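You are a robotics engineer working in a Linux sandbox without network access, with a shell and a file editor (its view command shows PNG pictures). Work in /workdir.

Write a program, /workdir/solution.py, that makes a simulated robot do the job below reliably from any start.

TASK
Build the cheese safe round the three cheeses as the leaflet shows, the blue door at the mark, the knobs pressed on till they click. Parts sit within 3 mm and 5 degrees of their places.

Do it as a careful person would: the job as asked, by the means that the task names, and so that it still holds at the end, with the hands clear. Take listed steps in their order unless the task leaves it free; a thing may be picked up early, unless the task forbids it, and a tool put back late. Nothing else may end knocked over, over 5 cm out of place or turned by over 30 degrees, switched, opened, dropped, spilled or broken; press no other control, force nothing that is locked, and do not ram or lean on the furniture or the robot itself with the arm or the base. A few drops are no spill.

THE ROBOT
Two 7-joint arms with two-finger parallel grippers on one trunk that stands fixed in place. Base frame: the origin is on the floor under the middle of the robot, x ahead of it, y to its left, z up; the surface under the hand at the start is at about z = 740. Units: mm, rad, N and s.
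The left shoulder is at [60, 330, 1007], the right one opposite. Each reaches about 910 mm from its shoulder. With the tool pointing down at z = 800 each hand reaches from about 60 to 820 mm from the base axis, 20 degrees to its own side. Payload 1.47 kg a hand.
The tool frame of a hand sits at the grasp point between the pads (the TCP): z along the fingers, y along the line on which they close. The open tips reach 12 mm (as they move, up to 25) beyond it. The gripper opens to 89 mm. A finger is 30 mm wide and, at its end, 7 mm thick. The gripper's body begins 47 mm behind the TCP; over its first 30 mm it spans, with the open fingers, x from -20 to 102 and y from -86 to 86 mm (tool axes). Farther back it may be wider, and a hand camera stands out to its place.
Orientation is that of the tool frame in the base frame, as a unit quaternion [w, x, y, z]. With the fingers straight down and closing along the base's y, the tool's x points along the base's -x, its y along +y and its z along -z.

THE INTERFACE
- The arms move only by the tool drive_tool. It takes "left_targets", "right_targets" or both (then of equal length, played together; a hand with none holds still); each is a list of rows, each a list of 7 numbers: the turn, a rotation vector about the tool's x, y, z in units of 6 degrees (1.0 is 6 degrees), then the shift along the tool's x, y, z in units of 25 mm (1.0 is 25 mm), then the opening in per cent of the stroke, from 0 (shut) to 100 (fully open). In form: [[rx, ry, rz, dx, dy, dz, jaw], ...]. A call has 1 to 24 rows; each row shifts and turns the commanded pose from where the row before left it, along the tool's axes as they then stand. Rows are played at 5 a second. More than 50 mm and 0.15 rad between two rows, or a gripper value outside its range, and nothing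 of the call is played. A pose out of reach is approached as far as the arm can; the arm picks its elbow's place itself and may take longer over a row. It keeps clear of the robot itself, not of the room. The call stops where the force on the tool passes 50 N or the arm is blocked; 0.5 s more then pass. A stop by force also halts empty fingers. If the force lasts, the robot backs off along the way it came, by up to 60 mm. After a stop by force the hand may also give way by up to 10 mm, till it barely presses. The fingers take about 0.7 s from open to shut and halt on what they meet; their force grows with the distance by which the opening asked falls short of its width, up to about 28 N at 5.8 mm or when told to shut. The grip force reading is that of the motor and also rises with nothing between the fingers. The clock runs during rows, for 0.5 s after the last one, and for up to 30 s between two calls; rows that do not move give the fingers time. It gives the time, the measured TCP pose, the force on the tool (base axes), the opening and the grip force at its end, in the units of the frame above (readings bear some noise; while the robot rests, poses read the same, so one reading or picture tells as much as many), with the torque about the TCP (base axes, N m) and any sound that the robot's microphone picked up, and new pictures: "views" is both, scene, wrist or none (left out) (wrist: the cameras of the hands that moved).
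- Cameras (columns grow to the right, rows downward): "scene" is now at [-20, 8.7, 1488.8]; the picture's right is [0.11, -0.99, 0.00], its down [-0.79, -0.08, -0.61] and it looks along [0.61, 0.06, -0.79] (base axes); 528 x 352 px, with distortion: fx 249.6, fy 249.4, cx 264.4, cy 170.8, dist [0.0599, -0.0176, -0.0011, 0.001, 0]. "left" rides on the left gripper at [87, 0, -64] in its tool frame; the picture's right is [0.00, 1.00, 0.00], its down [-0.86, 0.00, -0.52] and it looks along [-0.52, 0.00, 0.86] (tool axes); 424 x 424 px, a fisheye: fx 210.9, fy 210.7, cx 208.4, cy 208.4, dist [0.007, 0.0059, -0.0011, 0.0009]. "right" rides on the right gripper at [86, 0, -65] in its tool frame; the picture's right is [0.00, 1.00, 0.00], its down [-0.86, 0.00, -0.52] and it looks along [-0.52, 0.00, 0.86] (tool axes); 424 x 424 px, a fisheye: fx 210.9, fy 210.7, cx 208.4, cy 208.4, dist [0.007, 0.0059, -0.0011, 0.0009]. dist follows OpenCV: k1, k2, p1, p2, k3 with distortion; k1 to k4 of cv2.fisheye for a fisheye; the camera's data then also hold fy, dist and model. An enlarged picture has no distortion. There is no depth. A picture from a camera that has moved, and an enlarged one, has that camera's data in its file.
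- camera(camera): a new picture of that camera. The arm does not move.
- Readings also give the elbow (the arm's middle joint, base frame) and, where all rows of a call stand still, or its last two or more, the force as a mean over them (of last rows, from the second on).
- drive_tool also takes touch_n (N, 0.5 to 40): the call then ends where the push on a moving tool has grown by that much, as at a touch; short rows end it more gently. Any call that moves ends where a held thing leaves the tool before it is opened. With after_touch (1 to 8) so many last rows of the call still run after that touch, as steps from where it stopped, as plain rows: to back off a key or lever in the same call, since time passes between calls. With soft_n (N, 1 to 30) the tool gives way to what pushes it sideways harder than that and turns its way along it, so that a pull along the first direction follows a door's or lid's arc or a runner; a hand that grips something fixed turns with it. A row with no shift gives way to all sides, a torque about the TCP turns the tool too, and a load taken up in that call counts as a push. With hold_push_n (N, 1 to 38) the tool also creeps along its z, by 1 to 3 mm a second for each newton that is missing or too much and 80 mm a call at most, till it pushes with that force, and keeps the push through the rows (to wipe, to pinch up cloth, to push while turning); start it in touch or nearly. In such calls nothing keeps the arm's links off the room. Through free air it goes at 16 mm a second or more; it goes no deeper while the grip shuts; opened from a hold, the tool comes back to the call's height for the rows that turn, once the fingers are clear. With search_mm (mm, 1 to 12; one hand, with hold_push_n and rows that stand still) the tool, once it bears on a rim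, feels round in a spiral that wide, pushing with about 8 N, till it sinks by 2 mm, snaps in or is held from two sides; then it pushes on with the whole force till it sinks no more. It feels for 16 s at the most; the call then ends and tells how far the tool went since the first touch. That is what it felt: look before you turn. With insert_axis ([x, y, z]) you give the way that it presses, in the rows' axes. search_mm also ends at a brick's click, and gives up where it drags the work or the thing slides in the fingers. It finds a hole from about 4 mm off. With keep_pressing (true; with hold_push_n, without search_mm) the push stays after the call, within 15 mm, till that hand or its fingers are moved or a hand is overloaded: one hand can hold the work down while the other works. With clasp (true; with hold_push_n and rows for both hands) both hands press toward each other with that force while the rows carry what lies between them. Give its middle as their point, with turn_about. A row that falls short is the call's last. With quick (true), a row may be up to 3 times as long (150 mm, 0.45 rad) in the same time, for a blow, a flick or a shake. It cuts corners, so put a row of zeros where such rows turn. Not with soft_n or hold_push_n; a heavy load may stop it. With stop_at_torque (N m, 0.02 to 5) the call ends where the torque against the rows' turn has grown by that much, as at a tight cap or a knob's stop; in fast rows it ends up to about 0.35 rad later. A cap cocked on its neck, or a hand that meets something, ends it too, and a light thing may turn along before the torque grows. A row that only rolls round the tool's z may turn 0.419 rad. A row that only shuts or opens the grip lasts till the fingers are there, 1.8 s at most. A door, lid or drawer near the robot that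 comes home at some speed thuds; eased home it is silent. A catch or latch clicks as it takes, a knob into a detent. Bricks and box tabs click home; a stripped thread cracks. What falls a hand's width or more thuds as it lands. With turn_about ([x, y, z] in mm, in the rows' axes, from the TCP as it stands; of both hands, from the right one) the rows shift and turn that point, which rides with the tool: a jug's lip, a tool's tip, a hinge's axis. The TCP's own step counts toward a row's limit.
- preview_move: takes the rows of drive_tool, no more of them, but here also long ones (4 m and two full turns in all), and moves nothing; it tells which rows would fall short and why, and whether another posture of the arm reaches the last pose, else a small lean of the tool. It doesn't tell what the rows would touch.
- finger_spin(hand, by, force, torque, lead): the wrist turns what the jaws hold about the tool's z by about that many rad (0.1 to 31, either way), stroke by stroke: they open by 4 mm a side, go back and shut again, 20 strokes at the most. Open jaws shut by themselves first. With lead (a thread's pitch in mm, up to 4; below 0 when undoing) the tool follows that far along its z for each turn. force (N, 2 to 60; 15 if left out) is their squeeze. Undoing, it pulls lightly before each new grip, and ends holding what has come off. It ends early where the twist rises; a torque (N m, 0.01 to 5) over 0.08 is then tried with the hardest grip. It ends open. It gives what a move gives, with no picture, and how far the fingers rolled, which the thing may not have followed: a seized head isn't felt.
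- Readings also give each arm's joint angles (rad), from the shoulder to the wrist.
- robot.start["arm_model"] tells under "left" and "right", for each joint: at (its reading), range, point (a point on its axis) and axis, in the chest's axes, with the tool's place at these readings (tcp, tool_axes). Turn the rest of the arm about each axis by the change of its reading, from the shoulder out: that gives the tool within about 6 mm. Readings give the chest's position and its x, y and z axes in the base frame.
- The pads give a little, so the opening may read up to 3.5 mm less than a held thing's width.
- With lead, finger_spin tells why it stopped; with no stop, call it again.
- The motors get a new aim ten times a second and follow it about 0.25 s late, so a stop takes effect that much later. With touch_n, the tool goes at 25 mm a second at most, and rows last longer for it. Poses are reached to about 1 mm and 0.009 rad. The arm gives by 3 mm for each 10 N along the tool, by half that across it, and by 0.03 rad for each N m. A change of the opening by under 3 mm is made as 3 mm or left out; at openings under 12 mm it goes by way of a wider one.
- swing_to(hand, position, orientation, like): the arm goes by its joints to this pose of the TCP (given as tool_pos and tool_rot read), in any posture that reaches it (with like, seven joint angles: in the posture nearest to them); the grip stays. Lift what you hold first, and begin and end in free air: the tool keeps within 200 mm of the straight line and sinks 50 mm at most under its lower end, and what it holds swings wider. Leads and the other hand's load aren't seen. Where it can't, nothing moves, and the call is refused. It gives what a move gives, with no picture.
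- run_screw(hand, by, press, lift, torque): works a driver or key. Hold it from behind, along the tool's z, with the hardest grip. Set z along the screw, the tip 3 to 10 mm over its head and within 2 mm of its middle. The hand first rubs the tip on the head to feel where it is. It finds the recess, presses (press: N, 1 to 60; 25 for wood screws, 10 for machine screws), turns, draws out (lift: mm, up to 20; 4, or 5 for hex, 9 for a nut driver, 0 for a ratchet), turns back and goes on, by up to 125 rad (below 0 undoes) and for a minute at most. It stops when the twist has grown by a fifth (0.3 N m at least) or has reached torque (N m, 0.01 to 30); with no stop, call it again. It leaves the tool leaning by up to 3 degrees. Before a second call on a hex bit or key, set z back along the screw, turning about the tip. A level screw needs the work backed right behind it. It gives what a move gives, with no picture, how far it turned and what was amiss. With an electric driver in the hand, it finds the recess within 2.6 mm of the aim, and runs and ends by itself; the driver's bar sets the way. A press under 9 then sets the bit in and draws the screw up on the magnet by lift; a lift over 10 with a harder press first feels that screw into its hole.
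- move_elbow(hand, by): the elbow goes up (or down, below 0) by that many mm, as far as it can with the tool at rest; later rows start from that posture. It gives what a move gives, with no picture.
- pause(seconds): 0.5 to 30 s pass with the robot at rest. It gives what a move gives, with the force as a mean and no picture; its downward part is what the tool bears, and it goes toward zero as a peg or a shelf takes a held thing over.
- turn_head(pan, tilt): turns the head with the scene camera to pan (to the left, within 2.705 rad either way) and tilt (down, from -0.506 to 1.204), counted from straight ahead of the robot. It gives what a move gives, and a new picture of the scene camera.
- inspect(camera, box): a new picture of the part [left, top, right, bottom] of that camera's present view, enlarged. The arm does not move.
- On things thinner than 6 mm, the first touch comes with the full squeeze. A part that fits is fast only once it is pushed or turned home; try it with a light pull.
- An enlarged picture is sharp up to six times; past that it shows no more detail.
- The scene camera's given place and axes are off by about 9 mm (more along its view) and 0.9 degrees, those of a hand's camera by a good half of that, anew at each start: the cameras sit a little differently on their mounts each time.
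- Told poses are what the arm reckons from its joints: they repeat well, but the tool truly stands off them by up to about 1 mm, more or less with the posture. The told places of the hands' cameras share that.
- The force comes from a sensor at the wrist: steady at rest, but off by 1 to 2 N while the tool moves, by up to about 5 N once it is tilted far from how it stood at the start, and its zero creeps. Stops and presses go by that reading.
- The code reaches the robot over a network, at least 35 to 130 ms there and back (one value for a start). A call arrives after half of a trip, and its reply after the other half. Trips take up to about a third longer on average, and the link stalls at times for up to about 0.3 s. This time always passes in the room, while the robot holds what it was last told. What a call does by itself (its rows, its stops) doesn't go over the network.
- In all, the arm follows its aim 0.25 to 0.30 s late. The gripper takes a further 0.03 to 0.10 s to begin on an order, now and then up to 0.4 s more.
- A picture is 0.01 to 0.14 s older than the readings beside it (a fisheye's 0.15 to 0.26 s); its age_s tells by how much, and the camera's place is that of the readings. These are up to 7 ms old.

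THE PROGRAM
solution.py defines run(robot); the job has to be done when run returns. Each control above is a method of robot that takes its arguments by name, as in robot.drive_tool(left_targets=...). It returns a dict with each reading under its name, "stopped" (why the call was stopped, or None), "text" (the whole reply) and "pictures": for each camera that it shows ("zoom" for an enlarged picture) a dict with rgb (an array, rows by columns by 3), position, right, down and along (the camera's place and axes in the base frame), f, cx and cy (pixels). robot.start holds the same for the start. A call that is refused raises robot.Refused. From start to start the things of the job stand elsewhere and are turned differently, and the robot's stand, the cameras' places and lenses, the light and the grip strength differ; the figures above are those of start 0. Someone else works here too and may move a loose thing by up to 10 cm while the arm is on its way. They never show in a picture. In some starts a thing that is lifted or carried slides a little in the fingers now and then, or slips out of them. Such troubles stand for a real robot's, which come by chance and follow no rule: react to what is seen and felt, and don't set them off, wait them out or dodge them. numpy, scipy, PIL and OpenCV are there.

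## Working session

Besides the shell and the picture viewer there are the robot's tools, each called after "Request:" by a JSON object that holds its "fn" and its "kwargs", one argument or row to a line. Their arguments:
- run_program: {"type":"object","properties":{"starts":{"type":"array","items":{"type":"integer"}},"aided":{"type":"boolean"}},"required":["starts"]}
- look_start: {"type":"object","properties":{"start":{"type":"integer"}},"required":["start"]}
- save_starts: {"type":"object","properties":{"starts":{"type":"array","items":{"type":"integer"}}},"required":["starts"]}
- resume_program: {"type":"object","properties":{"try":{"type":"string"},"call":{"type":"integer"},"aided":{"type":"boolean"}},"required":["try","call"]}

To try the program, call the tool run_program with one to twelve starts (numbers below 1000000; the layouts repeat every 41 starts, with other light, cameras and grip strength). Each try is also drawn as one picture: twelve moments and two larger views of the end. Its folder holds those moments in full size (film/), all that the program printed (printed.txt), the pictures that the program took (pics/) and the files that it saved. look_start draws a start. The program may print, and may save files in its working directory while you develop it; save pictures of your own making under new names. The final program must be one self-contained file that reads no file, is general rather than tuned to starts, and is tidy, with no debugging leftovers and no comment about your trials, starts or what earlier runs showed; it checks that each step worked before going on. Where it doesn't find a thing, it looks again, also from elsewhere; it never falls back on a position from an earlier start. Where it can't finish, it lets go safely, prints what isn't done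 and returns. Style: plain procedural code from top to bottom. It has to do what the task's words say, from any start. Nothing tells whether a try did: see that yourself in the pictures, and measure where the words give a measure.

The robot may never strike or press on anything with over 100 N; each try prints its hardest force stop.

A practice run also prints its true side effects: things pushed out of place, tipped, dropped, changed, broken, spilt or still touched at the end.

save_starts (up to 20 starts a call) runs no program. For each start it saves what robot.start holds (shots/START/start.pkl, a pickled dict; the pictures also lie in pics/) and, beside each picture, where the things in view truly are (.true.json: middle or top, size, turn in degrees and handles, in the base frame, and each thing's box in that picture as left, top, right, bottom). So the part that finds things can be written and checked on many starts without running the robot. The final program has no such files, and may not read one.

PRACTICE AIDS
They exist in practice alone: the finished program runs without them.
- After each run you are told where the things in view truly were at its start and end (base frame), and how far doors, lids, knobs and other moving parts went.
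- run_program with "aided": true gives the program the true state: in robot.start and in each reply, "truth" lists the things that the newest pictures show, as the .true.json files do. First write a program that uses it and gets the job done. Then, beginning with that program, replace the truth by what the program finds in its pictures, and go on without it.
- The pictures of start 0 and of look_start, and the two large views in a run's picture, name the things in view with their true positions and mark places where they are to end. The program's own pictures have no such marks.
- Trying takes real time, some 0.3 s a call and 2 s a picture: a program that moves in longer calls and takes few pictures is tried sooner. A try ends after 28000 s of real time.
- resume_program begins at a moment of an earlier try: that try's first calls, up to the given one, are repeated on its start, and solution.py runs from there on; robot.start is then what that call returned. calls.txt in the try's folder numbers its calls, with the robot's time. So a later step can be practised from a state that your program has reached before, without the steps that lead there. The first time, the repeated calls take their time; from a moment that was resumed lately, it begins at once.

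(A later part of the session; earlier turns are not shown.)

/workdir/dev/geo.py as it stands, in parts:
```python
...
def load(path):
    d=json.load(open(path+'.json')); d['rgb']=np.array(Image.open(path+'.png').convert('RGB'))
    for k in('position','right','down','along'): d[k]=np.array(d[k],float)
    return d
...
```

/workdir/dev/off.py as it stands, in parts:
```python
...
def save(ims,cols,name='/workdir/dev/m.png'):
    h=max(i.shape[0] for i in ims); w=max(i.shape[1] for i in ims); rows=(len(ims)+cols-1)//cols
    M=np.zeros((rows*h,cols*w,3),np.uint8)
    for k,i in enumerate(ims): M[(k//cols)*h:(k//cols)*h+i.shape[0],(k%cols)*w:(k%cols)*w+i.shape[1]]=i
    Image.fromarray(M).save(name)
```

```bash
cd /workdir; ls -R src dev | head -50; ls runs | head -50
```

```text
dev:
a.py
geo.py
kin.py
lib0.py
m.png
m2.png
mont.py
montage.py
off.py
t1.py
t2.py
t3.py
t4.py
t5.py
t6.py
t7.py

src:
a_head.py
b_kit.py
c_vision.py
002_start0
003_start0
004_start0
005_start0
006_start0
007_start0
008_start1
009_start0
009_start1
009_start10
009_start11
009_start2
009_start3
009_start4
009_start5
009_start6
009_start7
009_start8
009_start9
```

```bash
cd /workdir; cat src/a_head.py src/b_kit.py
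```

```text
"""Build the cheese safe: base, cheeses, posts, gauze panels, roof, knobs, door.

Lengths are in mm and angles in degrees; poses are 4 x 4 matrices in the base frame of the robot.
"""
import itertools

import cv2
import numpy as np
from scipy.optimize import least_squares
from scipy.spatial.transform import Rotation

TABLE = 740.0
SHOULDER = {"left": np.array([60.0, 330.0, 1007.0]), "right": np.array([60.0, -330.0, 1007.0])}
UPPER_ARM, FOREARM, WRIST_OFFSET, HAND_LENGTH = 297.7, 351.2, 76.0, 246.7
STROKE = 88.9

link = {}     # the robot, its newest readings and the cameras' lenses
aim = {}      # commanded pose of each hand
jaw = {}      # commanded opening of each hand
mount = {}    # measured error of each camera's place, as a twist
things = {}   # name -> pose of everything on the table


class Trouble(Exception):
    """A step did not work and cannot be repaired."""


# ---------------------------------------------------------------- geometry

def twist(values):
    """Pose from a shift and a rotation vector."""
    pose = np.eye(4)
    pose[:3, 3] = values[:3]
    pose[:3, :3] = cv2.Rodrigues(np.radians(np.array(values[3:], float)))[0]
    return pose


def untwist(pose):
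    return np.r_[pose[:3, 3], np.degrees(Rotation.from_matrix(pose[:3, :3]).as_rotvec())]


def frame(x=0.0, y=0.0, z=0.0, yaw=0.0):
    return twist([x, y, z, 0, 0, yaw])


def pitch(angle):
    return twist([0, 0, 0, 0, angle, 0])


def inv(pose):
    return np.linalg.inv(pose)


def apply(pose, points):
    return np.asarray(points, float) @ pose[:3, :3].T + pose[:3, 3]


def yaw_of(pose):
    return np.degrees(np.arctan2(pose[1, 0], pose[0, 0]))


def wrap(angle):
    return (angle + 180.0) % 360.0 - 180.0


def raised(pose, height):
    return frame(z=height) @ pose


def upright(pose, z):
    return frame(pose[0, 3], pose[1, 3], z, yaw_of(pose))


def apart(one, other):
    return float(np.linalg.norm(one[:2, 3] - other[:2, 3]))


def between(start, end, share):
    return start @ twist(untwist(inv(start) @ end) * share)


def ramp(value, zero, one):
    return np.clip((value - zero) / (one - zero), 0.0, 1.0)


def grip(x=0.0, y=0.0, z=0.0, yaw=0.0, tilt=0.0):
    """Tool pointing down with its camera on the side `yaw`; a positive tilt lifts the camera."""
    return frame(x, y, z, yaw) @ pitch(-tilt) @ np.diag([1.0, -1.0, -1.0, 1.0])


def box(x0, x1, y0, y1, z0, z1):
    return np.array([[x0, y0, z0], [x1, y1, z1]], float)


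def polygon(corners, z):
    points = [(x, y, z) for x, y in corners]
    return list(zip(points, points[1:] + points[:1]))


def rectangle(x, y, half_x, half_y, z):
    return polygon([(x + half_x * a, y + half_y * b) for a, b in ((-1, -1), (1, -1), (1, 1), (-1, 1))], z)


def circle(x, y, radius, z, count=16):
    turns = np.arange(count) * 2 * np.pi / count
    return np.c_[x + radius * np.cos(turns), y + radius * np.sin(turns), np.full(count, float(z))]


def hoop(x, y, radius, z, count=16):
    return polygon(circle(x, y, radius, z, count)[:, :2], z)


def lattice(xs, ys, zs):
    return np.array(list(itertools.product(xs, ys, zs)), float)


def skin(solids, gap):
    """Points spread over the faces of boxes."""
    points = []
    for solid in solids:
        grid = lattice(*[np.linspace(a, b, int(np.ceil((b - a) / gap)) + 1) for a, b in solid.T])
        points.append(grid[((grid == solid[0]) | (grid == solid[1])).any(1)])
    return np.vstack(points)


def distance_to(points, solids):
    """Signed distance of each point from the nearest of the (pose, box) solids."""
    nearest = np.full(np.shape(points)[:-1], 1000.0)
    for pose, solid in solids:
        out = np.abs(apply(inv(pose), points) - solid.mean(0)) - (solid[1] - solid[0]) / 2
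        nearest = np.minimum(nearest, np.linalg.norm(np.maximum(out, 0), axis=-1) + np.minimum(out.max(-1), 0))
    return nearest


# ---------------------------------------------------------------- the kit
# Each shape has its origin under its middle (a post: at its shoulder). The door side is -y.

BASE_TOP, POST_TOP, PIN_TOP, TENON = 30.0, 130.0, 151.0, 16.0
HALF_PANEL, PANEL_TOP, DOOR_FRAME, DOOR_TOP, HALF_BLOCK = 72.4, 128.0, 146.0, 166.0, 25.0
ROOF_TOP, HANDLE_TOP, CHEESE_TOP, KNOB_TOP = 10.0, 34.0, 36.0, 21.0
RINGS = [(0.0, 31.5), (-36.4, -31.5), (36.4, -31.5)]
CORNERS = [(-80, -80, 0), (80, -80, 90), (80, 80, 180), (-80, 80, -90)]
PIN = (-4.0, -4.0)
POST_OUTLINE = [(-12, -12), (12, -12), (12, -3.6), (7, -3.6), (7, 3.6), (12, 3.6), (12, 12),
                (3.6, 12), (3.6, 7), (-3.6, 7), (-3.6, 12), (-12, 12)]
POSTS_IN_RACK = [frame(x, 0, 24) for x in (-90, -30, 30, 90)]
PANELS_IN_RACK = [frame(0, y, 6) for y in (-63, -21, 21, 63)]

SOLIDS = {
    "base": [box(-105, 105, -105, 105, 0, BASE_TOP)],
    "cheese": [box(-25, 25, -10, 10, 0, CHEESE_TOP), box(-10, 10, -25, 25, 0, CHEESE_TOP),
               box(-19, 19, -19, 19, 0, CHEESE_TOP)],
    "post": [box(-12, 12, -12, 12, 0, POST_TOP), box(-8, 0, -8, 0, POST_TOP, PIN_TOP), box(-7, 7, -7, 7, -TENON, 0)],
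    "panel": [box(-HALF_PANEL, HALF_PANEL, -3, 3, 0, PANEL_TOP)],
    "door": [box(-HALF_PANEL, HALF_PANEL, -3, 3, 0, DOOR_FRAME),
             box(-HALF_BLOCK, HALF_BLOCK, -7, 7, DOOR_FRAME, DOOR_TOP)],
    "roof": [box(-105, 105, -105, 105, 0, ROOF_TOP), box(-35, 35, -6, 6, ROOF_TOP, HANDLE_TOP)],
    "knob": [box(-9, 9, -9, 9, 0, KNOB_TOP)],
    "post rack": [box(-125, 125, -25, 25, 0, 24)],
    "panel rack": [box(-90, 90, -85, 85, 0, 24)],
    "leaflet": [box(-215, 215, 0, 130, 0, 100), box(-215, 215, 20, 130, 100, 200), box(-215, 215, 40, 130, 200, 310)],
}

EDGES = {
    "base": rectangle(0, 0, 105, 105, BASE_TOP) + rectangle(0, -97, 35, 5.5, BASE_TOP)
    + [edge for x, y, _ in CORNERS for edge in rectangle(x, y, 7.6, 7.6, BASE_TOP)],
    "post": polygon(POST_OUTLINE, POST_TOP),
    "panel": rectangle(0, 0, HALF_PANEL, 3, PANEL_TOP),
    "door": rectangle(0, 0, HALF_PANEL, 3, DOOR_FRAME) + rectangle(0, 0, HALF_BLOCK, 7, DOOR_TOP),
    "roof": rectangle(0, 0, 105, 105, ROOF_TOP) + rectangle(0, -80, 73.5, 4, ROOF_TOP)
    + [edge for x, y, _ in CORNERS for edge in hoop(1.05 * x, 1.05 * y, 4.6, ROOF_TOP, 12)],
    "post rack": rectangle(0, 0, 125, 25, 24),
    "panel rack": rectangle(0, 0, 90, 85, 24),
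}

ROUND = {"cheese": [(22, 0), (25, 3), (25, 33), (22, 36)], "knob": [(9.5, 0), (9.5, 16), (5, 21)]}

SPAN = np.linspace(-95, 95, 7)
PATCHES = {
    "base": [("wood", 1.0, skin([box(-100, 100, -100, 100, BASE_TOP, BASE_TOP)], 50)),
             ("wood", -0.5, np.array([corner for corner, _ in rectangle(0, 0, 130, 130, 15)]
                                     + list(circle(0, 0, 130, 15, 4)))),
             ("blue", 0.7, lattice([-29, -24, 24, 29], [-97], [BASE_TOP])),
             ("wood", -0.7, np.vstack([circle(x, y, 29, BASE_TOP + 3, 8) for x, y in RINGS]))],
    "roof": [("wood", 1.0, np.vstack([lattice(SPAN, [-97, -60, 60, 97], [ROOF_TOP]),
                                      lattice([-97, 97], [-30, 0, 30], [ROOF_TOP])])),
             ("wood", -0.5, np.vstack([lattice([-115, 115], SPAN, [ROOF_TOP]), lattice(SPAN, [-120, 120], [ROOF_TOP])])),
             ("dark", 0.7, lattice([-28, -14, 0, 14, 28], [0], [16, 28])),
             ("wood", -0.5, lattice(np.linspace(-65, 65, 7), [-80], [ROOF_TOP]))],
    "cheese": [("yellow", 1.0, np.vstack([circle(0, 0, 20, 4, 8), circle(0, 0, 20, 33, 8), circle(0, 0, 8, 33, 3)])),
               ("yellow", -1.0, circle(0, 0, 46, 18))],
    "knob": [("dark", 1.0, np.vstack([circle(0, 0, 6, 3, 6), circle(0, 0, 6, 16, 6)])),
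             ("dark", -1.5, circle(0, 0, 23, 10)), ("green", 0.5, circle(0, 0, 23, 10))],
    "post": [("wood", 1.0, lattice([-7, 7], [-7, 7], [30, 80, 128]))],
    "panel": [("wood", 1.0, np.vstack([lattice(np.linspace(-68, 68, 7), [0], [124]), lattice([-67, 67], [0], [60, 90])]))],
    "door": [("blue", 1.0, np.vstack([lattice(np.linspace(-68, 68, 7), [0], [140]), lattice([-18, 0, 18], [0], [160])]))],
    "post rack": [("dark", 1.0, lattice(np.linspace(-120, 120, 9), [-19, 19], [24])),
                  ("dark", -0.5, np.vstack([lattice([-60, 0, 60], [-55, 55], [12]), lattice([-145, 145], [0], [12])]))],
    "panel rack": [("dark", 1.0, skin([box(-84, 84, -79, 79, 24, 24)], 42)),
                   ("dark", -0.5, lattice([-115, 115], [-60, 0, 60], [12]))],
    "leaflet": [("white", 1.0, lattice(np.linspace(-200, 200, 11), [8], [12])),
                ("white", 0.5, lattice([-200, 0, 200], [30], [100])),
                ("white", -1.0, np.vstack([lattice(np.linspace(-200, 200, 9), [-12], [0]),
                                           lattice([-222, 222], [8], [12])]))],
}


def kind_of(name):
    return name.rstrip(" 0123456789")


def solids_of(names):
    return [(things[name], solid) for name in names for solid in SOLIDS[kind_of(name)]]


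def all_but(*names):
    return solids_of([name for name in things if name not in names])


def finger_reach(opening):
    """How far the finger tips stand beyond the tool point."""
    return np.sqrt(55.0 ** 2 - (opening / 2 - 8.6) ** 2) - 30.0


def hand_solids(opening):
    half, tip = opening / 2, finger_reach(opening)
    solids = [box(-30, 30, -53, 53, -150, -49), box(-52, -30, -20, 20, -120, -70), box(-45, 45, -45, 45, -280, -140)]
    for y0, y1, z0, z1, x in ((half, half + 7, tip - 10, tip, 15), (half, half + 11, tip - 46, tip - 10, 15),
                              (half / 2 + 3, half + 22, tip - 56, tip - 46, 14),
                              (half / 2 + 3, half + 38, tip - 64, tip - 56, 10),
                              (half / 2 + 3, 60 + 0.31 * opening, tip - 90, tip - 64, 10)):
        solids += [box(-x, x, y0, y1, z0, z1), box(-x, x, -y1, -y0, z0, z1)]
    return solids


CAMERA_SOLIDS = [box(72, 103, -12, 12, -90, -50), box(30, 75, -6, 6, -125, -80)]
```

```bash
cd /workdir; cat src/c_vision.py dev/off.py dev/a.py
```

```text
# ---------------------------------------------------------------- seeing

def picture(raw, camera):
    told = np.eye(4)
    told[:3] = np.array([raw["right"], raw["down"], raw["along"], raw["position"]], float).T
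    told[:3, :3] = Rotation.from_matrix(told[:3, :3]).as_matrix()
    hidden_by = []
    if camera in SHOULDER:
        hidden_by = [(tool(camera), solid + [[-0.5], [0.5]]) for solid in hand_solids(opening(camera))]
    tone = np.log(cv2.GaussianBlur(np.asarray(raw["rgb"], np.float32), (0, 0), 0.7) + 8.0)
    return dict(raw, camera=camera, told=told, tone=tone, hidden_by=hidden_by, tool=tool(camera) if hidden_by else None)


def eye_of(pic):
    return pic["told"] @ twist(mount[pic["camera"]])


def project(lens, eye, points):
    local = apply(inv(eye), points)
    k = lens.get("dist")
    if lens.get("model") == "fisheye":
        radius = np.hypot(local[..., 0], local[..., 1]) + 1e-9
        angle = np.arctan2(radius, local[..., 2])
        flat = local[..., :2] * (angle * np.polyval([k[3], k[2], k[1], k[0], 1], angle ** 2) / radius)[..., None]
    else:
        flat = local[..., :2] / np.maximum(local[..., 2:], 1e-3)
        if k is not None:
            square = np.minimum((flat ** 2).sum(-1, keepdims=True), 3.0)
            flat = flat * np.polyval([k[4], k[1], k[0], 1], square)
    return flat * [lens["f"], lens.get("fy", lens["f"])] + [lens["cx"] - 0.5, lens["cy"] - 0.5]


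def in_picture(pic, pixels, border=2):
    rows, columns = pic["tone"].shape[:2]
    return ((pixels > border) & (pixels < [columns - 1 - border, rows - 1 - border])).all(-1)


def sample(image, pixels):
    pixels = pixels.astype(np.float32)
    return cv2.remap(image, pixels[..., 0], pixels[..., 1], cv2.INTER_LINEAR, borderMode=cv2.BORDER_REPLICATE)


def hidden(points, eye, solids):
    """Which points lie behind one of the solids."""
    result = np.zeros(len(points), bool)
    for pose, solid in solids:
        back = inv(pose)
        start = apply(back, points)
        way = apply(back, eye[:3, 3]) - start + 1e-9
        low, high = (solid[0] + 0.1 - start) / way, (solid[1] - 0.1 - start) / way
        result |= np.maximum(np.minimum(low, high).max(1), 0) < np.minimum(np.maximum(low, high).min(1), 1)
    return result


def colours(pic):
    """Maps from 0 to 1 of the kit's colours, judged against the green of the table."""
    if "colours" not in pic:
        tone = pic["tone"]
        green = (tone[..., 1] - tone[..., 0] > 0.13) & (tone[..., 1] - tone[..., 2] > 0.1) & (tone[..., 1] > 3.8)
        if green.mean() > 0.02:
            link["green", pic["camera"]] = np.median(tone[green], 0)
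        tone = tone - link.get(("green", pic["camera"]), np.log([98.0, 133.0, 100.0]))
        red, blue, light = tone[..., 0] - tone[..., 1], tone[..., 2] - tone[..., 1], tone[..., 1]
        warm = ramp(red, 0.2, 0.34) * ramp(red - blue, 0.25, 0.4)
        wood = warm * ramp(light, -0.25, -0.05) * ramp(red, 0.8, 0.65)
        maps = {"green": ramp(red, 0.25, 0.12) * ramp(blue, 0.3, 0.18) * ramp(light, -1.1, -0.8),
                "wood": wood, "dark": (warm - wood) * ramp(red, 0.4, 0.55),
                "yellow": warm * ramp(blue, -0.15, -0.27) * ramp(light, -0.1, 0.1) * ramp(red, 0.7, 0.6),
                "blue": ramp(blue - red, 0.25, 0.45) * ramp(blue, 0.25, 0.4),
                "white": ramp(red, 0.12, 0.22) * ramp(blue, 0.08, 0.18) * ramp(light, 0.0, 0.2)}
        pic["colours"] = {name: image.astype(np.float32) for name, image in maps.items()}
    return pic["colours"]


def plan_view(pics, colour, xs, ys, z):
    """One colour as seen on a level plane; later pictures cover earlier ones."""
    points = np.stack(np.meshgrid(xs, ys, [z], indexing="ij"), -1)[:, :, 0]
    layer = np.zeros(points.shape[:2], np.float32)
    for pic in pics:
        pixels = project(pic, eye_of(pic), points)
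        layer = np.where(in_picture(pic, pixels), sample(colours(pic)[colour], pixels), layer)
    return layer


def spot(pics, patches, area, yaws=(0.0,), count=1, gap=3.0, z=TABLE):
    """The best places (score, pose) within an area for a pattern of coloured patches."""
    pad = int(max(np.abs(points[:, :2]).sum(1).max() for _, _, points in patches) / gap) + 2
    xs, ys = (np.arange(low - pad * gap, high + (pad + 1) * gap, gap) for low, high in (area[:2], area[2:]))
    rows, columns = len(xs) - 2 * pad, len(ys) - 2 * pad
    layers = {key: plan_view(pics, key[0], xs, ys, z + key[1])
              for key in {(colour, height) for colour, _, points in patches for height in points[:, 2]}}
    best, best_yaw = np.full((rows, columns), -9.0), np.zeros((rows, columns))
    for yaw in yaws:
        score = np.zeros((rows, columns), np.float32)
        for colour, weight, points in patches:
            cells = np.rint(apply(frame(yaw=yaw), points)[:, :2] / gap).astype(int) + pad
            for (i, j), height in zip(cells, points[:, 2]):
                score += layers[colour, height][i:i + rows, j:j + columns] * np.float32(weight / len(points))
        score = cv2.GaussianBlur(score, (0, 0), 0.7)
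        best_yaw[score > best] = yaw
        best = np.maximum(best, score)
    best /= sum(weight for _, weight, _ in patches if weight > 0)
    size = 1.5 * min(np.linalg.norm(points[:, :2], axis=1).max() for _, _, points in patches) + 8
    found = []
    for _ in range(count):
        i, j = np.unravel_index(best.argmax(), best.shape)
        found.append((float(best[i, j]), frame(xs[i + pad], ys[j + pad], z, best_yaw[i, j])))
        best[np.hypot(*np.ogrid[-i:rows - i, -j:columns - j]) * gap < size] = -9.0
    return found


def outline(pic, kind, pose, edges, others):
    """Visible points along the edges of a shape, in its own axes, each with its edge's direction."""
    eye = eye_of(pic)
    if edges is None:
        rim = np.vstack([circle(0, 0, radius, z, 48) for radius, z in ROUND[kind]])
        rim = rim[cv2.convexHull(project(pic, eye, apply(pose, rim)).astype(np.float32), returnPoints=False)[:, 0]]
        edges, own = list(zip(rim, np.roll(rim, 1, 0))), []
    else:
        own = [(pose, solid) for solid in SOLIDS[kind]]
    edges = np.array(edges, float)
    lengths = np.linalg.norm(edges[:, 1] - edges[:, 0], axis=1)
    counts = np.clip(lengths / 1.2, 1, 10 + lengths / 8).astype(int)
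    which = np.repeat(np.arange(len(edges)), counts)
    share = np.concatenate([(np.arange(count) + 1.0) / (count + 1) for count in counts])
    way = (edges[:, 1] - edges[:, 0])[which]
    points = edges[which, 0] + share[:, None] * way
    world = apply(pose, points)
    seen = in_picture(pic, project(pic, eye, world), 4) & ~hidden(world, eye, own + others + pic["hidden_by"])
    return points[seen], (way / lengths[which, None])[seen]


def edge_profiles(pic, pose, points, ways, reach):
    """Pixels and normals of edge points, and the contrast at each half pixel along the normals."""
    eye = eye_of(pic)
    pixels = project(pic, eye, apply(pose, points))
    along = project(pic, eye, apply(pose, points + 0.1 * ways)) - pixels
    along /= np.linalg.norm(along, axis=1, keepdims=True) + 1e-12
    normals = along[:, ::-1] * [1, -1]
    line = pixels[:, None] + np.arange(-2 * reach - 1, 2 * reach + 2)[None, :, None] * normals[:, None] / 2
    tone = sum(sample(pic["tone"], line + side * along[:, None]) for side in (-1.5, 0, 1.5)) / 3
    return pixels, normals, np.linalg.norm(tone[:, 2:] - tone[:, :-2], axis=2)


def sensitivity(pic, pose, points, normals):
    """How far each edge point moves across its edge, in pixels, per mm or degree of the shape."""
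    eye = eye_of(pic)
    pixels = project(pic, eye, apply(pose, points))
    return np.stack([((project(pic, eye, apply(pose @ twist(step), points)) - pixels) * normals).sum(1) / 0.01
                     for step in 0.01 * np.eye(6)], 1)


def edge_matches(pic, pose, points, ways, reach=3):
    """Edge points with the pixel and normal of the edge found next to each."""
    pixels, normals, contrast = edge_profiles(pic, pose, points, ways, reach)
    peak = (contrast[:, 1:-1] >= contrast[:, :-2]) & (contrast[:, 1:-1] > contrast[:, 2:])
    nearness = np.exp(-(np.arange(1 - 2 * reach, 2 * reach) / (1.5 * reach)) ** 2)
    strength = contrast[:, 1:-1] * peak
    index, rows = (np.sqrt(strength) * nearness).argmax(1), np.arange(len(points))
    before, middle, after = (contrast[rows, index + shift] for shift in range(3))
    offset = (index + 1 - 2 * reach + 0.5 * (before - after) / np.minimum(before - 2 * middle + after, -1e-6)) / 2
    good = strength[rows, index] > 0.025
    return points[good], (pixels + offset[:, None] * normals)[good], normals[good]


def fit(pics, kind, pose, span, slack=None, edges=None, others=(), pivot=np.eye(4)):
    """Lay a shape's edges on the pictures. It is searched within `span` (a twist about `pivot`), then eased
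    in within `slack`. Gives the pose and the share of its visible edges that was found."""
    edges = EDGES.get(kind) if edges is None else edges
    span = np.array(span, float)
    free = np.flatnonzero(span)
    slack = span if slack is None else np.array(slack, float)

    def views(at):
        shapes = [(pic, *outline(pic, kind, at @ inv(pivot), edges, list(others))) for pic in pics]
        return [(pic, apply(inv(pivot), points), ways @ pivot[:3, :3]) for pic, points, ways in shapes if len(points)]

    pose = pose @ pivot
    for scale, steps in ((1.0, 21), (0.2, 11)):
        tries = np.zeros((steps ** len(free), 6))
        tries[:, free] = list(itertools.product(*[np.linspace(-scale, scale, steps) * span[i] for i in free]))
        score = -1e-6 * np.abs(tries).sum(1)
        for pic, points, ways in views(pose):
            moves = sensitivity(pic, pose, points, edge_profiles(pic, pose, points, ways, 1)[1])
            far = np.abs(moves) @ span * scale
            reach = int(min(far.max(), 150)) + 3
            contrast = edge_profiles(pic, pose, points, ways, reach)[2]
            width = max(0.7, np.median(far) / (steps - 1))
            contrast = cv2.dilate(contrast / (contrast + 0.1), np.ones((1, 2 * int(width) + 1), np.uint8))
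            contrast = cv2.GaussianBlur(contrast, (0, 0), width, sigmaY=0.01)
            for row, move in zip(contrast, moves):
                score += row[np.clip(np.rint(2 * (tries @ move + reach)).astype(int), 0, len(row) - 1)]
        pose = pose @ twist(tries[score.argmax()])
    start, share = pose, 0.0
    for reach in (4, 3, 2, 2):
        rows, misses, total = [np.zeros((0, 6))], [np.zeros(0)], 0
        for pic, points, ways in views(pose):
            total += len(points)
            points, pixels, normals = edge_matches(pic, pose, points, ways, reach)
            rows.append(sensitivity(pic, pose, points, normals))
            misses.append(((pixels - project(pic, eye_of(pic), apply(pose, points))) * normals).sum(1))
        rows, misses = np.vstack(rows) * slack, np.concatenate(misses)
        if len(misses) < 12:
            return pose @ inv(pivot), 0.0
        moved, step = untwist(inv(start) @ pose) / np.maximum(slack, 1e-3) * (slack > 0), np.zeros(6)
        for _ in range(6):
            weights = 1 / (1 + ((misses - rows @ step) / (0.2 * reach)) ** 2) ** 2
            step = np.linalg.solve((rows.T * weights) @ rows + np.eye(6), (rows.T * weights) @ misses - moved)
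        pose = pose @ twist(step * slack)
        share = np.count_nonzero(np.abs(misses - rows @ step) < 1.0) / total
    return pose @ inv(pivot), share


# offline loader
import sys, pickle, json, time, glob
from PIL import Image
for f in sorted(glob.glob('/workdir/src/[a-y]_*.py')): exec(compile(open(f).read(),f,'exec'))
np.set_printoptions(precision=2,suppress=True,linewidth=200)
for c in('scene','left','right'): mount[c]=np.zeros(6)
def loadpic(path):
    d=json.load(open(path+'.json')); d['rgb']=np.array(Image.open(path+'.png').convert('RGB')); return d
def truth(s): return json.load(open(f'/workdir/shots/{s}/pics/000_scene.true.json'))['things']
def draw(pic,items,k=2):
    im=cv2.resize(np.asarray(pic['rgb']),None,fx=k,fy=k,interpolation=cv2.INTER_CUBIC)
    for kind,pose,edges in items:
        pts,_=outline(pic,kind,pose,EDGES.get(kind) if edges is None else edges,[])
        if len(pts):
            for u in project(pic,eye_of(pic),apply(pose,pts)): cv2.circle(im,tuple(np.rint(((u+.5)*k-.5)*16).astype(int).tolist()),14,(255,0,255),-1,cv2.LINE_AA,4)
    return im
def save(ims,cols,name='/workdir/dev/m.png'):
    h=max(i.shape[0] for i in ims); w=max(i.shape[1] for i in ims); rows=(len(ims)+cols-1)//cols
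    M=np.zeros((rows*h,cols*w,3),np.uint8)
    for k,i in enumerate(ims): M[(k//cols)*h:(k//cols)*h+i.shape[0],(k%cols)*w:(k%cols)*w+i.shape[1]]=i
    Image.fromarray(M).save(name)
exec(open('/workdir/dev/off.py').read())
AREA=(250,900,-650,620)
def rack(kind,slots,kinds):
    return PATCHES[kind]+[(c,w/ len(slots)*2,apply(T,p)) for T,k in zip(slots,kinds) for c,w,p in PATCHES[k]]
for s in range(12):
    pics=[picture(p,'scene') for p in pickle.load(open(f'runs/009_start{s}/survey.pkl','rb'))]
    T=truth(s); t0=time.time()
    tr=lambda n:[frame(*x['centre'][:2],740,x['yaw']) for x in T if n in x['name']]
    out=f'{s}'
    def rep(name,found,trs):
        o=' | '+name
        for sc,P in found:
            if trs:
                t=min(trs,key=lambda t:apart(t,P)); d=P[:2,3]-t[:2,3]
                o+=f' {sc:.2f}({d[0]:.0f},{d[1]:.0f}'+(f',{wrap(yaw_of(P)-yaw_of(t)):.0f})' if len(found)==1 else ')')
            else: o+=f' {sc:.2f}({P[0,3]:.0f},{P[1,3]:.0f},{yaw_of(P):.0f})'
        return o
    Y=np.arange(0,360,4)
    out+=rep('base',spot(pics,PATCHES['base'],AREA,Y,gap=4),tr('base'))
    out+=rep('roof',spot(pics,PATCHES['roof'],AREA,Y,gap=4),tr('roof'))
    out+=rep('ch',spot(pics,PATCHES['cheese'],AREA,count=4),tr('round'))
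    out+=rep('kn',spot(pics,PATCHES['knob'],AREA,count=5),tr('knob'))
    p=tr('grooved'); c=between(p[0],p[1],1.5)
    out+=rep('pr',spot(pics,rack('post rack',POSTS_IN_RACK,['post']*4),AREA,np.arange(-180,0,3),gap=4),[c])
    p=tr('gauze'); c=between(p[0],p[1],1.5)
    out+=rep('nr',spot(pics,rack('panel rack',PANELS_IN_RACK,['panel']*3+['door']),AREA,Y,gap=4),[c])
    out+=rep('lf',spot(pics,PATCHES['leaflet'],(600,1050,-300,400),np.arange(-130,-50,3),gap=4),None)
    print(out,f'{time.time()-t0:.1f}s')
```

```bash
cd /workdir; cat dev/lib0.py dev/kin.py dev/geo.py dev/mont.py; cat solution.py | tail -40
```

```text
import numpy as np, pickle, time
import cv2
from scipy.spatial.transform import Rotation as Rot
np.set_printoptions(precision=2, suppress=True, linewidth=200)
S = {}
def qR(q): return Rot.from_quat([q[1],q[2],q[3],q[0]]).as_matrix()
def Rq(R):
    q=Rot.from_matrix(R).as_quat(); return [float(q[3]),float(q[0]),float(q[1]),float(q[2])]
def Rz(d): return Rot.from_euler('z',d,degrees=True).as_matrix()
def Ry(d): return Rot.from_euler('y',d,degrees=True).as_matrix()
def Rx(d): return Rot.from_euler('x',d,degrees=True).as_matrix()
DOWN=np.diag([-1.,1,-1])
def ori(yaw,tilt=0):
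    # tilt>0: fingers point away (along heading yaw)
    return Rz(yaw)@Ry(-tilt)@DOWN
def init(robot):
    S['robot']=robot; S['r']=dict(robot.start); S['jaw']={'left':100,'right':100}
def upd(r):
    S['r'].update(r); return r
def pose(h): return np.array(S['r'][h+'_tool_pos'],float), qR(S['r'][h+'_tool_rot'])
def rows_to(p,R,p1,R1,jaw,step=40,rstep=0.13):
    rv=Rot.from_matrix(R.T@R1).as_rotvec()
    n=max(1,int(np.ceil(max(np.linalg.norm(p1-p)/step,np.linalg.norm(rv)/rstep))))
    out=[]
    for i in range(n):
        Ri=R@Rot.from_rotvec(rv*i/n).as_matrix()
        out.append([float(v) for v in list(rv/n/np.radians(6))+list(Ri.T@(p1-p)/n/25)+[jaw]])
    return out
def move(h,p1,R1=None,jaw=None,step=40,verbose=True,**kw):
    p,R=pose(h); p1=np.array(p1,float)
    if R1 is None: R1=R
    if jaw is not None: S['jaw'][h]=jaw
    rows=rows_to(p,R,p1,R1,S['jaw'][h],step)
    for i in range(0,len(rows),24):
        r=upd(S['robot'].drive_tool(**{h+'_targets':rows[i:i+24]},**kw))
        if r['stopped']: break
    p,R=pose(h)
    if verbose: print(h,'t',r['time_s'],'to',p1,'err',p-p1,'rot',np.degrees(Rot.from_matrix(R@R1.T).as_rotvec()),'F',r[h+'_contact_force'],'w',r[h+'_gripper_width'],r[h+'_gripper_force'],'stop',r['stopped'],'q',r[h+'_joint angles'])
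    return r
CAMP=np.array([86.5,0,-64.5]); CAMA=np.array([-0.517,0,0.856])
def look_pose(target,dist,yaw,tilt):
    R=ori(yaw,tilt)
    return np.array(target,float)-R@(CAMP+CAMA*dist),R
def zoom(h,k=3,c=(208,208)):
    w=212/k
    return upd(S['robot'].inspect(camera=h,box=[c[0]-w,c[1]-w,c[0]+w,c[1]+w]))['pictures']['zoom']
def rodr(a,t):
    K=np.array([[0,-a[2],a[1]],[a[2],0,-a[0]],[-a[1],a[0],0]])
    t=np.asarray(t)[...,None,None]
    return np.eye(3)+np.sin(t)*K+(1-np.cos(t))*(K@K)
def fk(h,q):
    m=S['model'][h]; q=np.atleast_2d(q); n=len(q)
    R=np.tile(np.eye(3),(n,1,1)); t=np.tile(S['chest'],(n,1)); pts=[];axs=[]
    for i in range(7):
        a=np.array(m['axis'][i]); a=a/np.linalg.norm(a); c=np.array(m['point'][i])
        pts.append(R@c+t); axs.append(R@a)
        Ri=rodr(a,q[:,i]-m['at'][i])
        t=t+np.einsum('nij,nj->ni',R,c-Ri@c); R=R@Ri
    return R@np.array(m['tcp'])+t, R@np.array(m['tool_axes']).T, np.stack(pts,1), np.stack(axs,1)
def ik(h,p,R,q3=0.0):
    p=np.atleast_2d(p); R=np.reshape(R,(-1,3,3)); n=len(p)
    sg=1 if h=='right' else -1
    d=p-200*R[:,:,2]-np.array([60,-330*sg,1007]); head=np.arctan2(d[:,1],d[:,0])
    q=np.tile([0,0.2,q3,1.7,0,1.2,0],(n,1)).astype(float); q[:,0]=sg*head
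    free=[0,1,3,4,5,6]
    for it in range(30):
        p0,R0,pts,axs=fk(h,q)
        if it==0:
            E=np.transpose(R0,(0,2,1))@R
            q[:,6]=np.arctan2(E[:,1,0]-E[:,0,1],E[:,0,0]+E[:,1,1])*np.sign(np.sum(axs[:,6]*R0[:,:,2],1)); continue
        e=np.hstack([(p-p0)/300,Rot.from_matrix(R@np.transpose(R0,(0,2,1))).as_rotvec()])
        J=np.concatenate([np.cross(axs,p0[:,None]-pts)/300,axs],2)[:,free]
        dq=np.linalg.solve(J@np.transpose(J,(0,2,1))+1e-3*np.eye(6),J@e[...,None])[...,0]
        q[:,free]+=dq/np.maximum(1,np.abs(dq).max(1,keepdims=True)/0.4)
    q[:,6]=(q[:,6]+np.pi)%(2*np.pi)-np.pi
    return q,np.linalg.norm(e,axis=1)*300
def kinit(start):
    S['model']=start['arm_model']; S['chest']=np.array(start['chest position'])
def swing(h,p,R,q3=0.0):
    q,e=ik(h,p,R,q3)
    r=upd(S['robot'].swing_to(hand=h,position=[float(v) for v in p],orientation=Rq(R),like=[float(v) for v in q[0]]))
    pp,RR=pose(h)
    print(h,'swing t',r['time_s'],'like',q[0],e,'got',r[h+'_joint angles'],'err',pp-p,np.degrees(Rot.from_matrix(RR@R.T).as_rotvec()),r['stopped'])
    return r
import json, numpy as np, cv2
from PIL import Image
def load(path):
    d=json.load(open(path+'.json')); d['rgb']=np.array(Image.open(path+'.png').convert('RGB'))
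    for k in('position','right','down','along'): d[k]=np.array(d[k],float)
    return d
def proj(pic,P):
    Q=(np.asarray(P,float)-pic['position'])@np.array([pic['right'],pic['down'],pic['along']]).T
    x,y=Q[...,0]/Q[...,2],Q[...,1]/Q[...,2]
    m=pic.get('model'); d=pic.get('dist')
    if m=='fisheye':
        r=np.hypot(Q[...,0],Q[...,1])+1e-9; t=np.arctan2(r,Q[...,2]); t2=t*t
        td=t*(1+t2*(d[0]+t2*(d[1]+t2*(d[2]+t2*d[3])))); x,y=Q[...,0]/r*td,Q[...,1]/r*td
    elif m=='radial':
        r2=x*x+y*y; k=1+r2*(d[0]+r2*(d[1]+r2*d[4]))
        x,y=x*k+2*d[2]*x*y+d[3]*(r2+2*x*x), y*k+d[2]*(r2+2*y*y)+2*d[3]*x*y
    return np.stack([pic['cx']+pic['f']*x,pic['cy']+pic.get('fy',pic['f'])*y],-1)
def ortho(pic,c,yaw,z,half,res):
    a=np.radians(yaw); u=np.array([np.cos(a),np.sin(a)]); v=np.array([-u[1],u[0]])
    t=np.arange(-half,half+1e-6,res)
    X,Y=np.meshgrid(t,-t)
    P=np.zeros(X.shape+(3,)); P[...,:2]=np.array(c[:2])+X[...,None]*u+Y[...,None]*v; P[...,2]=z
    uv=proj(pic,P).astype(np.float32)
    return cv2.remap(pic['rgb'],uv[...,0],uv[...,1],cv2.INTER_CUBIC)
import sys, numpy as np
from PIL import Image
out=sys.argv[1]; cols=int(sys.argv[2]); ims=[Image.open(f).convert('RGB') for f in sys.argv[3:]]
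w=max(i.width for i in ims); h=max(i.height for i in ims)
rows=(len(ims)+cols-1)//cols
M=Image.new('RGB',(w*cols,h*rows))
for k,i in enumerate(ims): M.paste(i,((k%cols)*w,(k//cols)*h))
M.save(out)
    print(h,'swing t',r['time_s'],'like',q[0],e,'got',r[h+'_joint angles'],'err',pp-p,np.degrees(Rot.from_matrix(RR@R.T).as_rotvec()),r['stopped'])
    return r
import json, numpy as np, cv2
from PIL import Image
def load(path):
    d=json.load(open(path+'.json')); d['rgb']=np.array(Image.open(path+'.png').convert('RGB'))
    for k in('position','right','down','along'): d[k]=np.array(d[k],float)
    return d
def proj(pic,P):
    Q=(np.asarray(P,float)-pic['position'])@np.array([pic['right'],pic['down'],pic['along']]).T
    x,y=Q[...,0]/Q[...,2],Q[...,1]/Q[...,2]
    m=pic.get('model'); d=pic.get('dist')
    if m=='fisheye':
        r=np.hypot(Q[...,0],Q[...,1])+1e-9; t=np.arctan2(r,Q[...,2]); t2=t*t
        td=t*(1+t2*(d[0]+t2*(d[1]+t2*(d[2]+t2*d[3])))); x,y=Q[...,0]/r*td,Q[...,1]/r*td
    elif m=='radial':
        r2=x*x+y*y; k=1+r2*(d[0]+r2*(d[1]+r2*d[4]))
        x,y=x*k+2*d[2]*x*y+d[3]*(r2+2*x*x), y*k+d[2]*(r2+2*y*y)+2*d[3]*x*y
    return np.stack([pic['cx']+pic['f']*x,pic['cy']+pic.get('fy',pic['f'])*y],-1)
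def ortho(pic,c,yaw,z,half,res):
    a=np.radians(yaw); u=np.array([np.cos(a),np.sin(a)]); v=np.array([-u[1],u[0]])
    t=np.arange(-half,half+1e-6,res)
    X,Y=np.meshgrid(t,-t)
    P=np.zeros(X.shape+(3,)); P[...,:2]=np.array(c[:2])+X[...,None]*u+Y[...,None]*v; P[...,2]=z
    uv=proj(pic,P).astype(np.float32)
    return cv2.remap(pic['rgb'],uv[...,0],uv[...,1],cv2.INTER_CUBIC)
def run(robot):
    init(robot); kinit(robot.start)
    swing('left',np.array([300,500,1100.]),ori(90))
    swing('right',np.array([300,-500,1100.]),ori(-90))
    pic=upd(robot.turn_head(pan=0,tilt=0.85))['pictures']['scene']
    P=np.array([[250,620,740],[250,-680,740],[1000,500,1000],[1000,-500,1000.]])
    uv=proj(pic,P); lo=np.maximum(uv.min(0),0); hi=np.minimum(uv.max(0),[528,352])
    print(lo,hi)
    pics=[pic]
    xs=np.linspace(lo[0],hi[0],4); ys=np.linspace(lo[1],hi[1],3)
    for j in range(2):
        for i in range(3):
            pics.append(robot.inspect(camera='scene',box=[float(max(xs[i]-3,0)),float(max(ys[j]-3,0)),float(min(xs[i+1]+3,528)),float(min(ys[j+1]+3,352))])['pictures']['zoom'])
    pickle.dump(pics,open('survey.pkl','wb'))
```

View /workdir/start0/pics/000_scene.png

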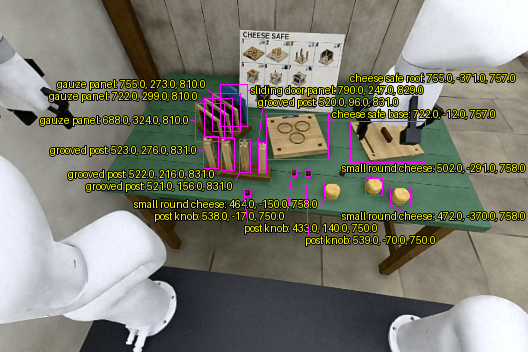

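```bash
cd /workdir; cat > dev/b.py <<'EOF'
exec(open('/workdir/dev/off.py').read())
ims=[]
for s in (0,3,5,8):
    pics=pickle.load(open(f'runs/009_start{s}/survey.pkl','rb'))
    ims.append(cv2.resize(np.asarray(pics[0]['rgb']),None,fx=1.5,fy=1.5,interpolation=cv2.INTER_CUBIC))
    print([p['rgb'].shape for p in pics])
save(ims,2)
EOF
python dev/b.py; python - <<'EOF'
import json
print(json.dumps(json.load(open('/workdir/shots/0/pics/000_scene.true.json')))[:3500])
EOF
```

```text
[(352, 528, 3), (354, 528, 3), (354, 528, 3), (354, 528, 3), (354, 528, 3), (354, 528, 3), (354, 528, 3)]
[(352, 528, 3), (354, 528, 3), (354, 528, 3), (354, 528, 3), (354, 528, 3), (354, 528, 3), (354, 528, 3)]
[(352, 528, 3), (354, 528, 3), (354, 528, 3), (354, 528, 3), (354, 528, 3), (354, 528, 3), (354, 528, 3)]
[(352, 528, 3), (354, 528, 3), (354, 528, 3), (354, 528, 3), (354, 528, 3), (354, 528, 3), (354, 528, 3)]
{"time_s": 0.0, "things": [{"name": "cheese safe base", "centre": [722.0, -12.0, 757.0], "size": [210.0, 210.0, 35.0], "yaw": 105.0, "tilt": 0, "foot_top_z": [740.0, 775.0], "box": [266, 113, 328, 159]}, {"name": "small round cheese", "centre": [464.0, -150.0, 758.0], "size": [50.0, 50.0, 36.0], "yaw": 167.0, "tilt": 0, "foot_top_z": [740.0, 776.0], "box": [324, 183, 341, 199]}, {"name": "small round cheese", "centre": [502.0, -291.0, 758.0], "size": [50.0, 50.0, 36.0], "yaw": -84.0, "tilt": 0, "foot_top_z": [740.0, 776.0], "box": [365, 178, 382, 195]}, {"name": "small round cheese", "centre": [472.0, -370.0, 758.0], "size": [50.0, 50.0, 36.0], "yaw": -168.0, "tilt": 0, "foot_top_z": [740.0, 776.0], "box": [390, 187, 410, 205]}, {"name": "grooved post", "centre": [523.0, 276.0, 831.0], "size": [24.0, 24.0, 167.0], "yaw": -91.0, "tilt": 0, "foot_top_z": [748.0, 915.0], "box":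 [203, 136, 218, 168]}, {"name": "grooved post", "centre": [522.0, 216.0, 831.0], "size": [24.0, 24.0, 167.0], "yaw": -91.0, "tilt": 0, "foot_top_z": [748.0, 915.0], "box": [221, 138, 234, 170]}, {"name": "grooved post", "centre": [521.0, 156.0, 831.0], "size": [24.0, 24.0, 167.0], "yaw": 89.0, "tilt": 0, "foot_top_z": [748.0, 915.0], "box": [239, 139, 250, 172]}, {"name": "grooved post", "centre": [520.0, 96.0, 831.0], "size": [24.0, 24.0, 167.0], "yaw": -1.0, "tilt": 0, "foot_top_z": [748.0, 915.0], "box": [258, 142, 266, 173]}, {"name": "gauze panel", "centre": [688.0, 324.0, 810.0], "size": [145.0, 6.0, 128.0], "yaw": -127.0, "tilt": 0, "foot_top_z": [746.0, 874.0], "box": [195, 103, 224, 141]}, {"name": "gauze panel", "centre": [722.0, 299.0, 810.0], "size": [145.0, 6.0, 128.0], "yaw": -127.0, "tilt": 0, "foot_top_z": [746.0, 874.0], "box": [204, 98, 232, 137]}, {"name": "gauze panel", "centre": [755.0, 273.0, 810.0], "size": [145.0, 6.0, 128.0], "yaw": -127.0, "tilt": 0, "foot_top_z": [746.0, 874.0], "box": [212, 93, 240, 131]}, {"name": "sliding door panel", "centre": [790.0, 247.0, 829.0], "size": [145.0, 14.0, 166.0], "yaw": -127.0, "tilt": 1, "foot_top_z": [746.0, 912.0], "box": [220, 84, 247, 126]}, {"name": "cheese safe roof", "centre": [755.0, -371.0, 757.0], "size": [210.0, 210.0, 34.0], "yaw": -164.0, "tilt": 0, "foot_top_z": [740.0, 774.0], "box": [350, 121, 425, 162]}, {"name": "post knob", "centre": [538.0, -17.0, 750.0], "size": [19.0, 19.0, 21.0], "yaw": 158.0, "tilt": 0, "foot_top_z": [740.0, 761.0], "box": [291, 169, 296, 176]}, {"name": "post knob", "centre": [433.0, 140.0, 750.0], "size": [19.0, 19.0, 21.0], "yaw": 163.0, "tilt": 0, "foot_top_z": [740.0, 761.0], "box": [244, 189, 250, 196]}, {"name": "post knob", "centre": [539.0, -70.0, 750.0], "size":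 [19.0, 19.0, 21.0], "yaw": 62.0, "tilt": 0, "foot_top_z": [740.0, 761.0], "box": [305, 170, 311, 176]}]}
```

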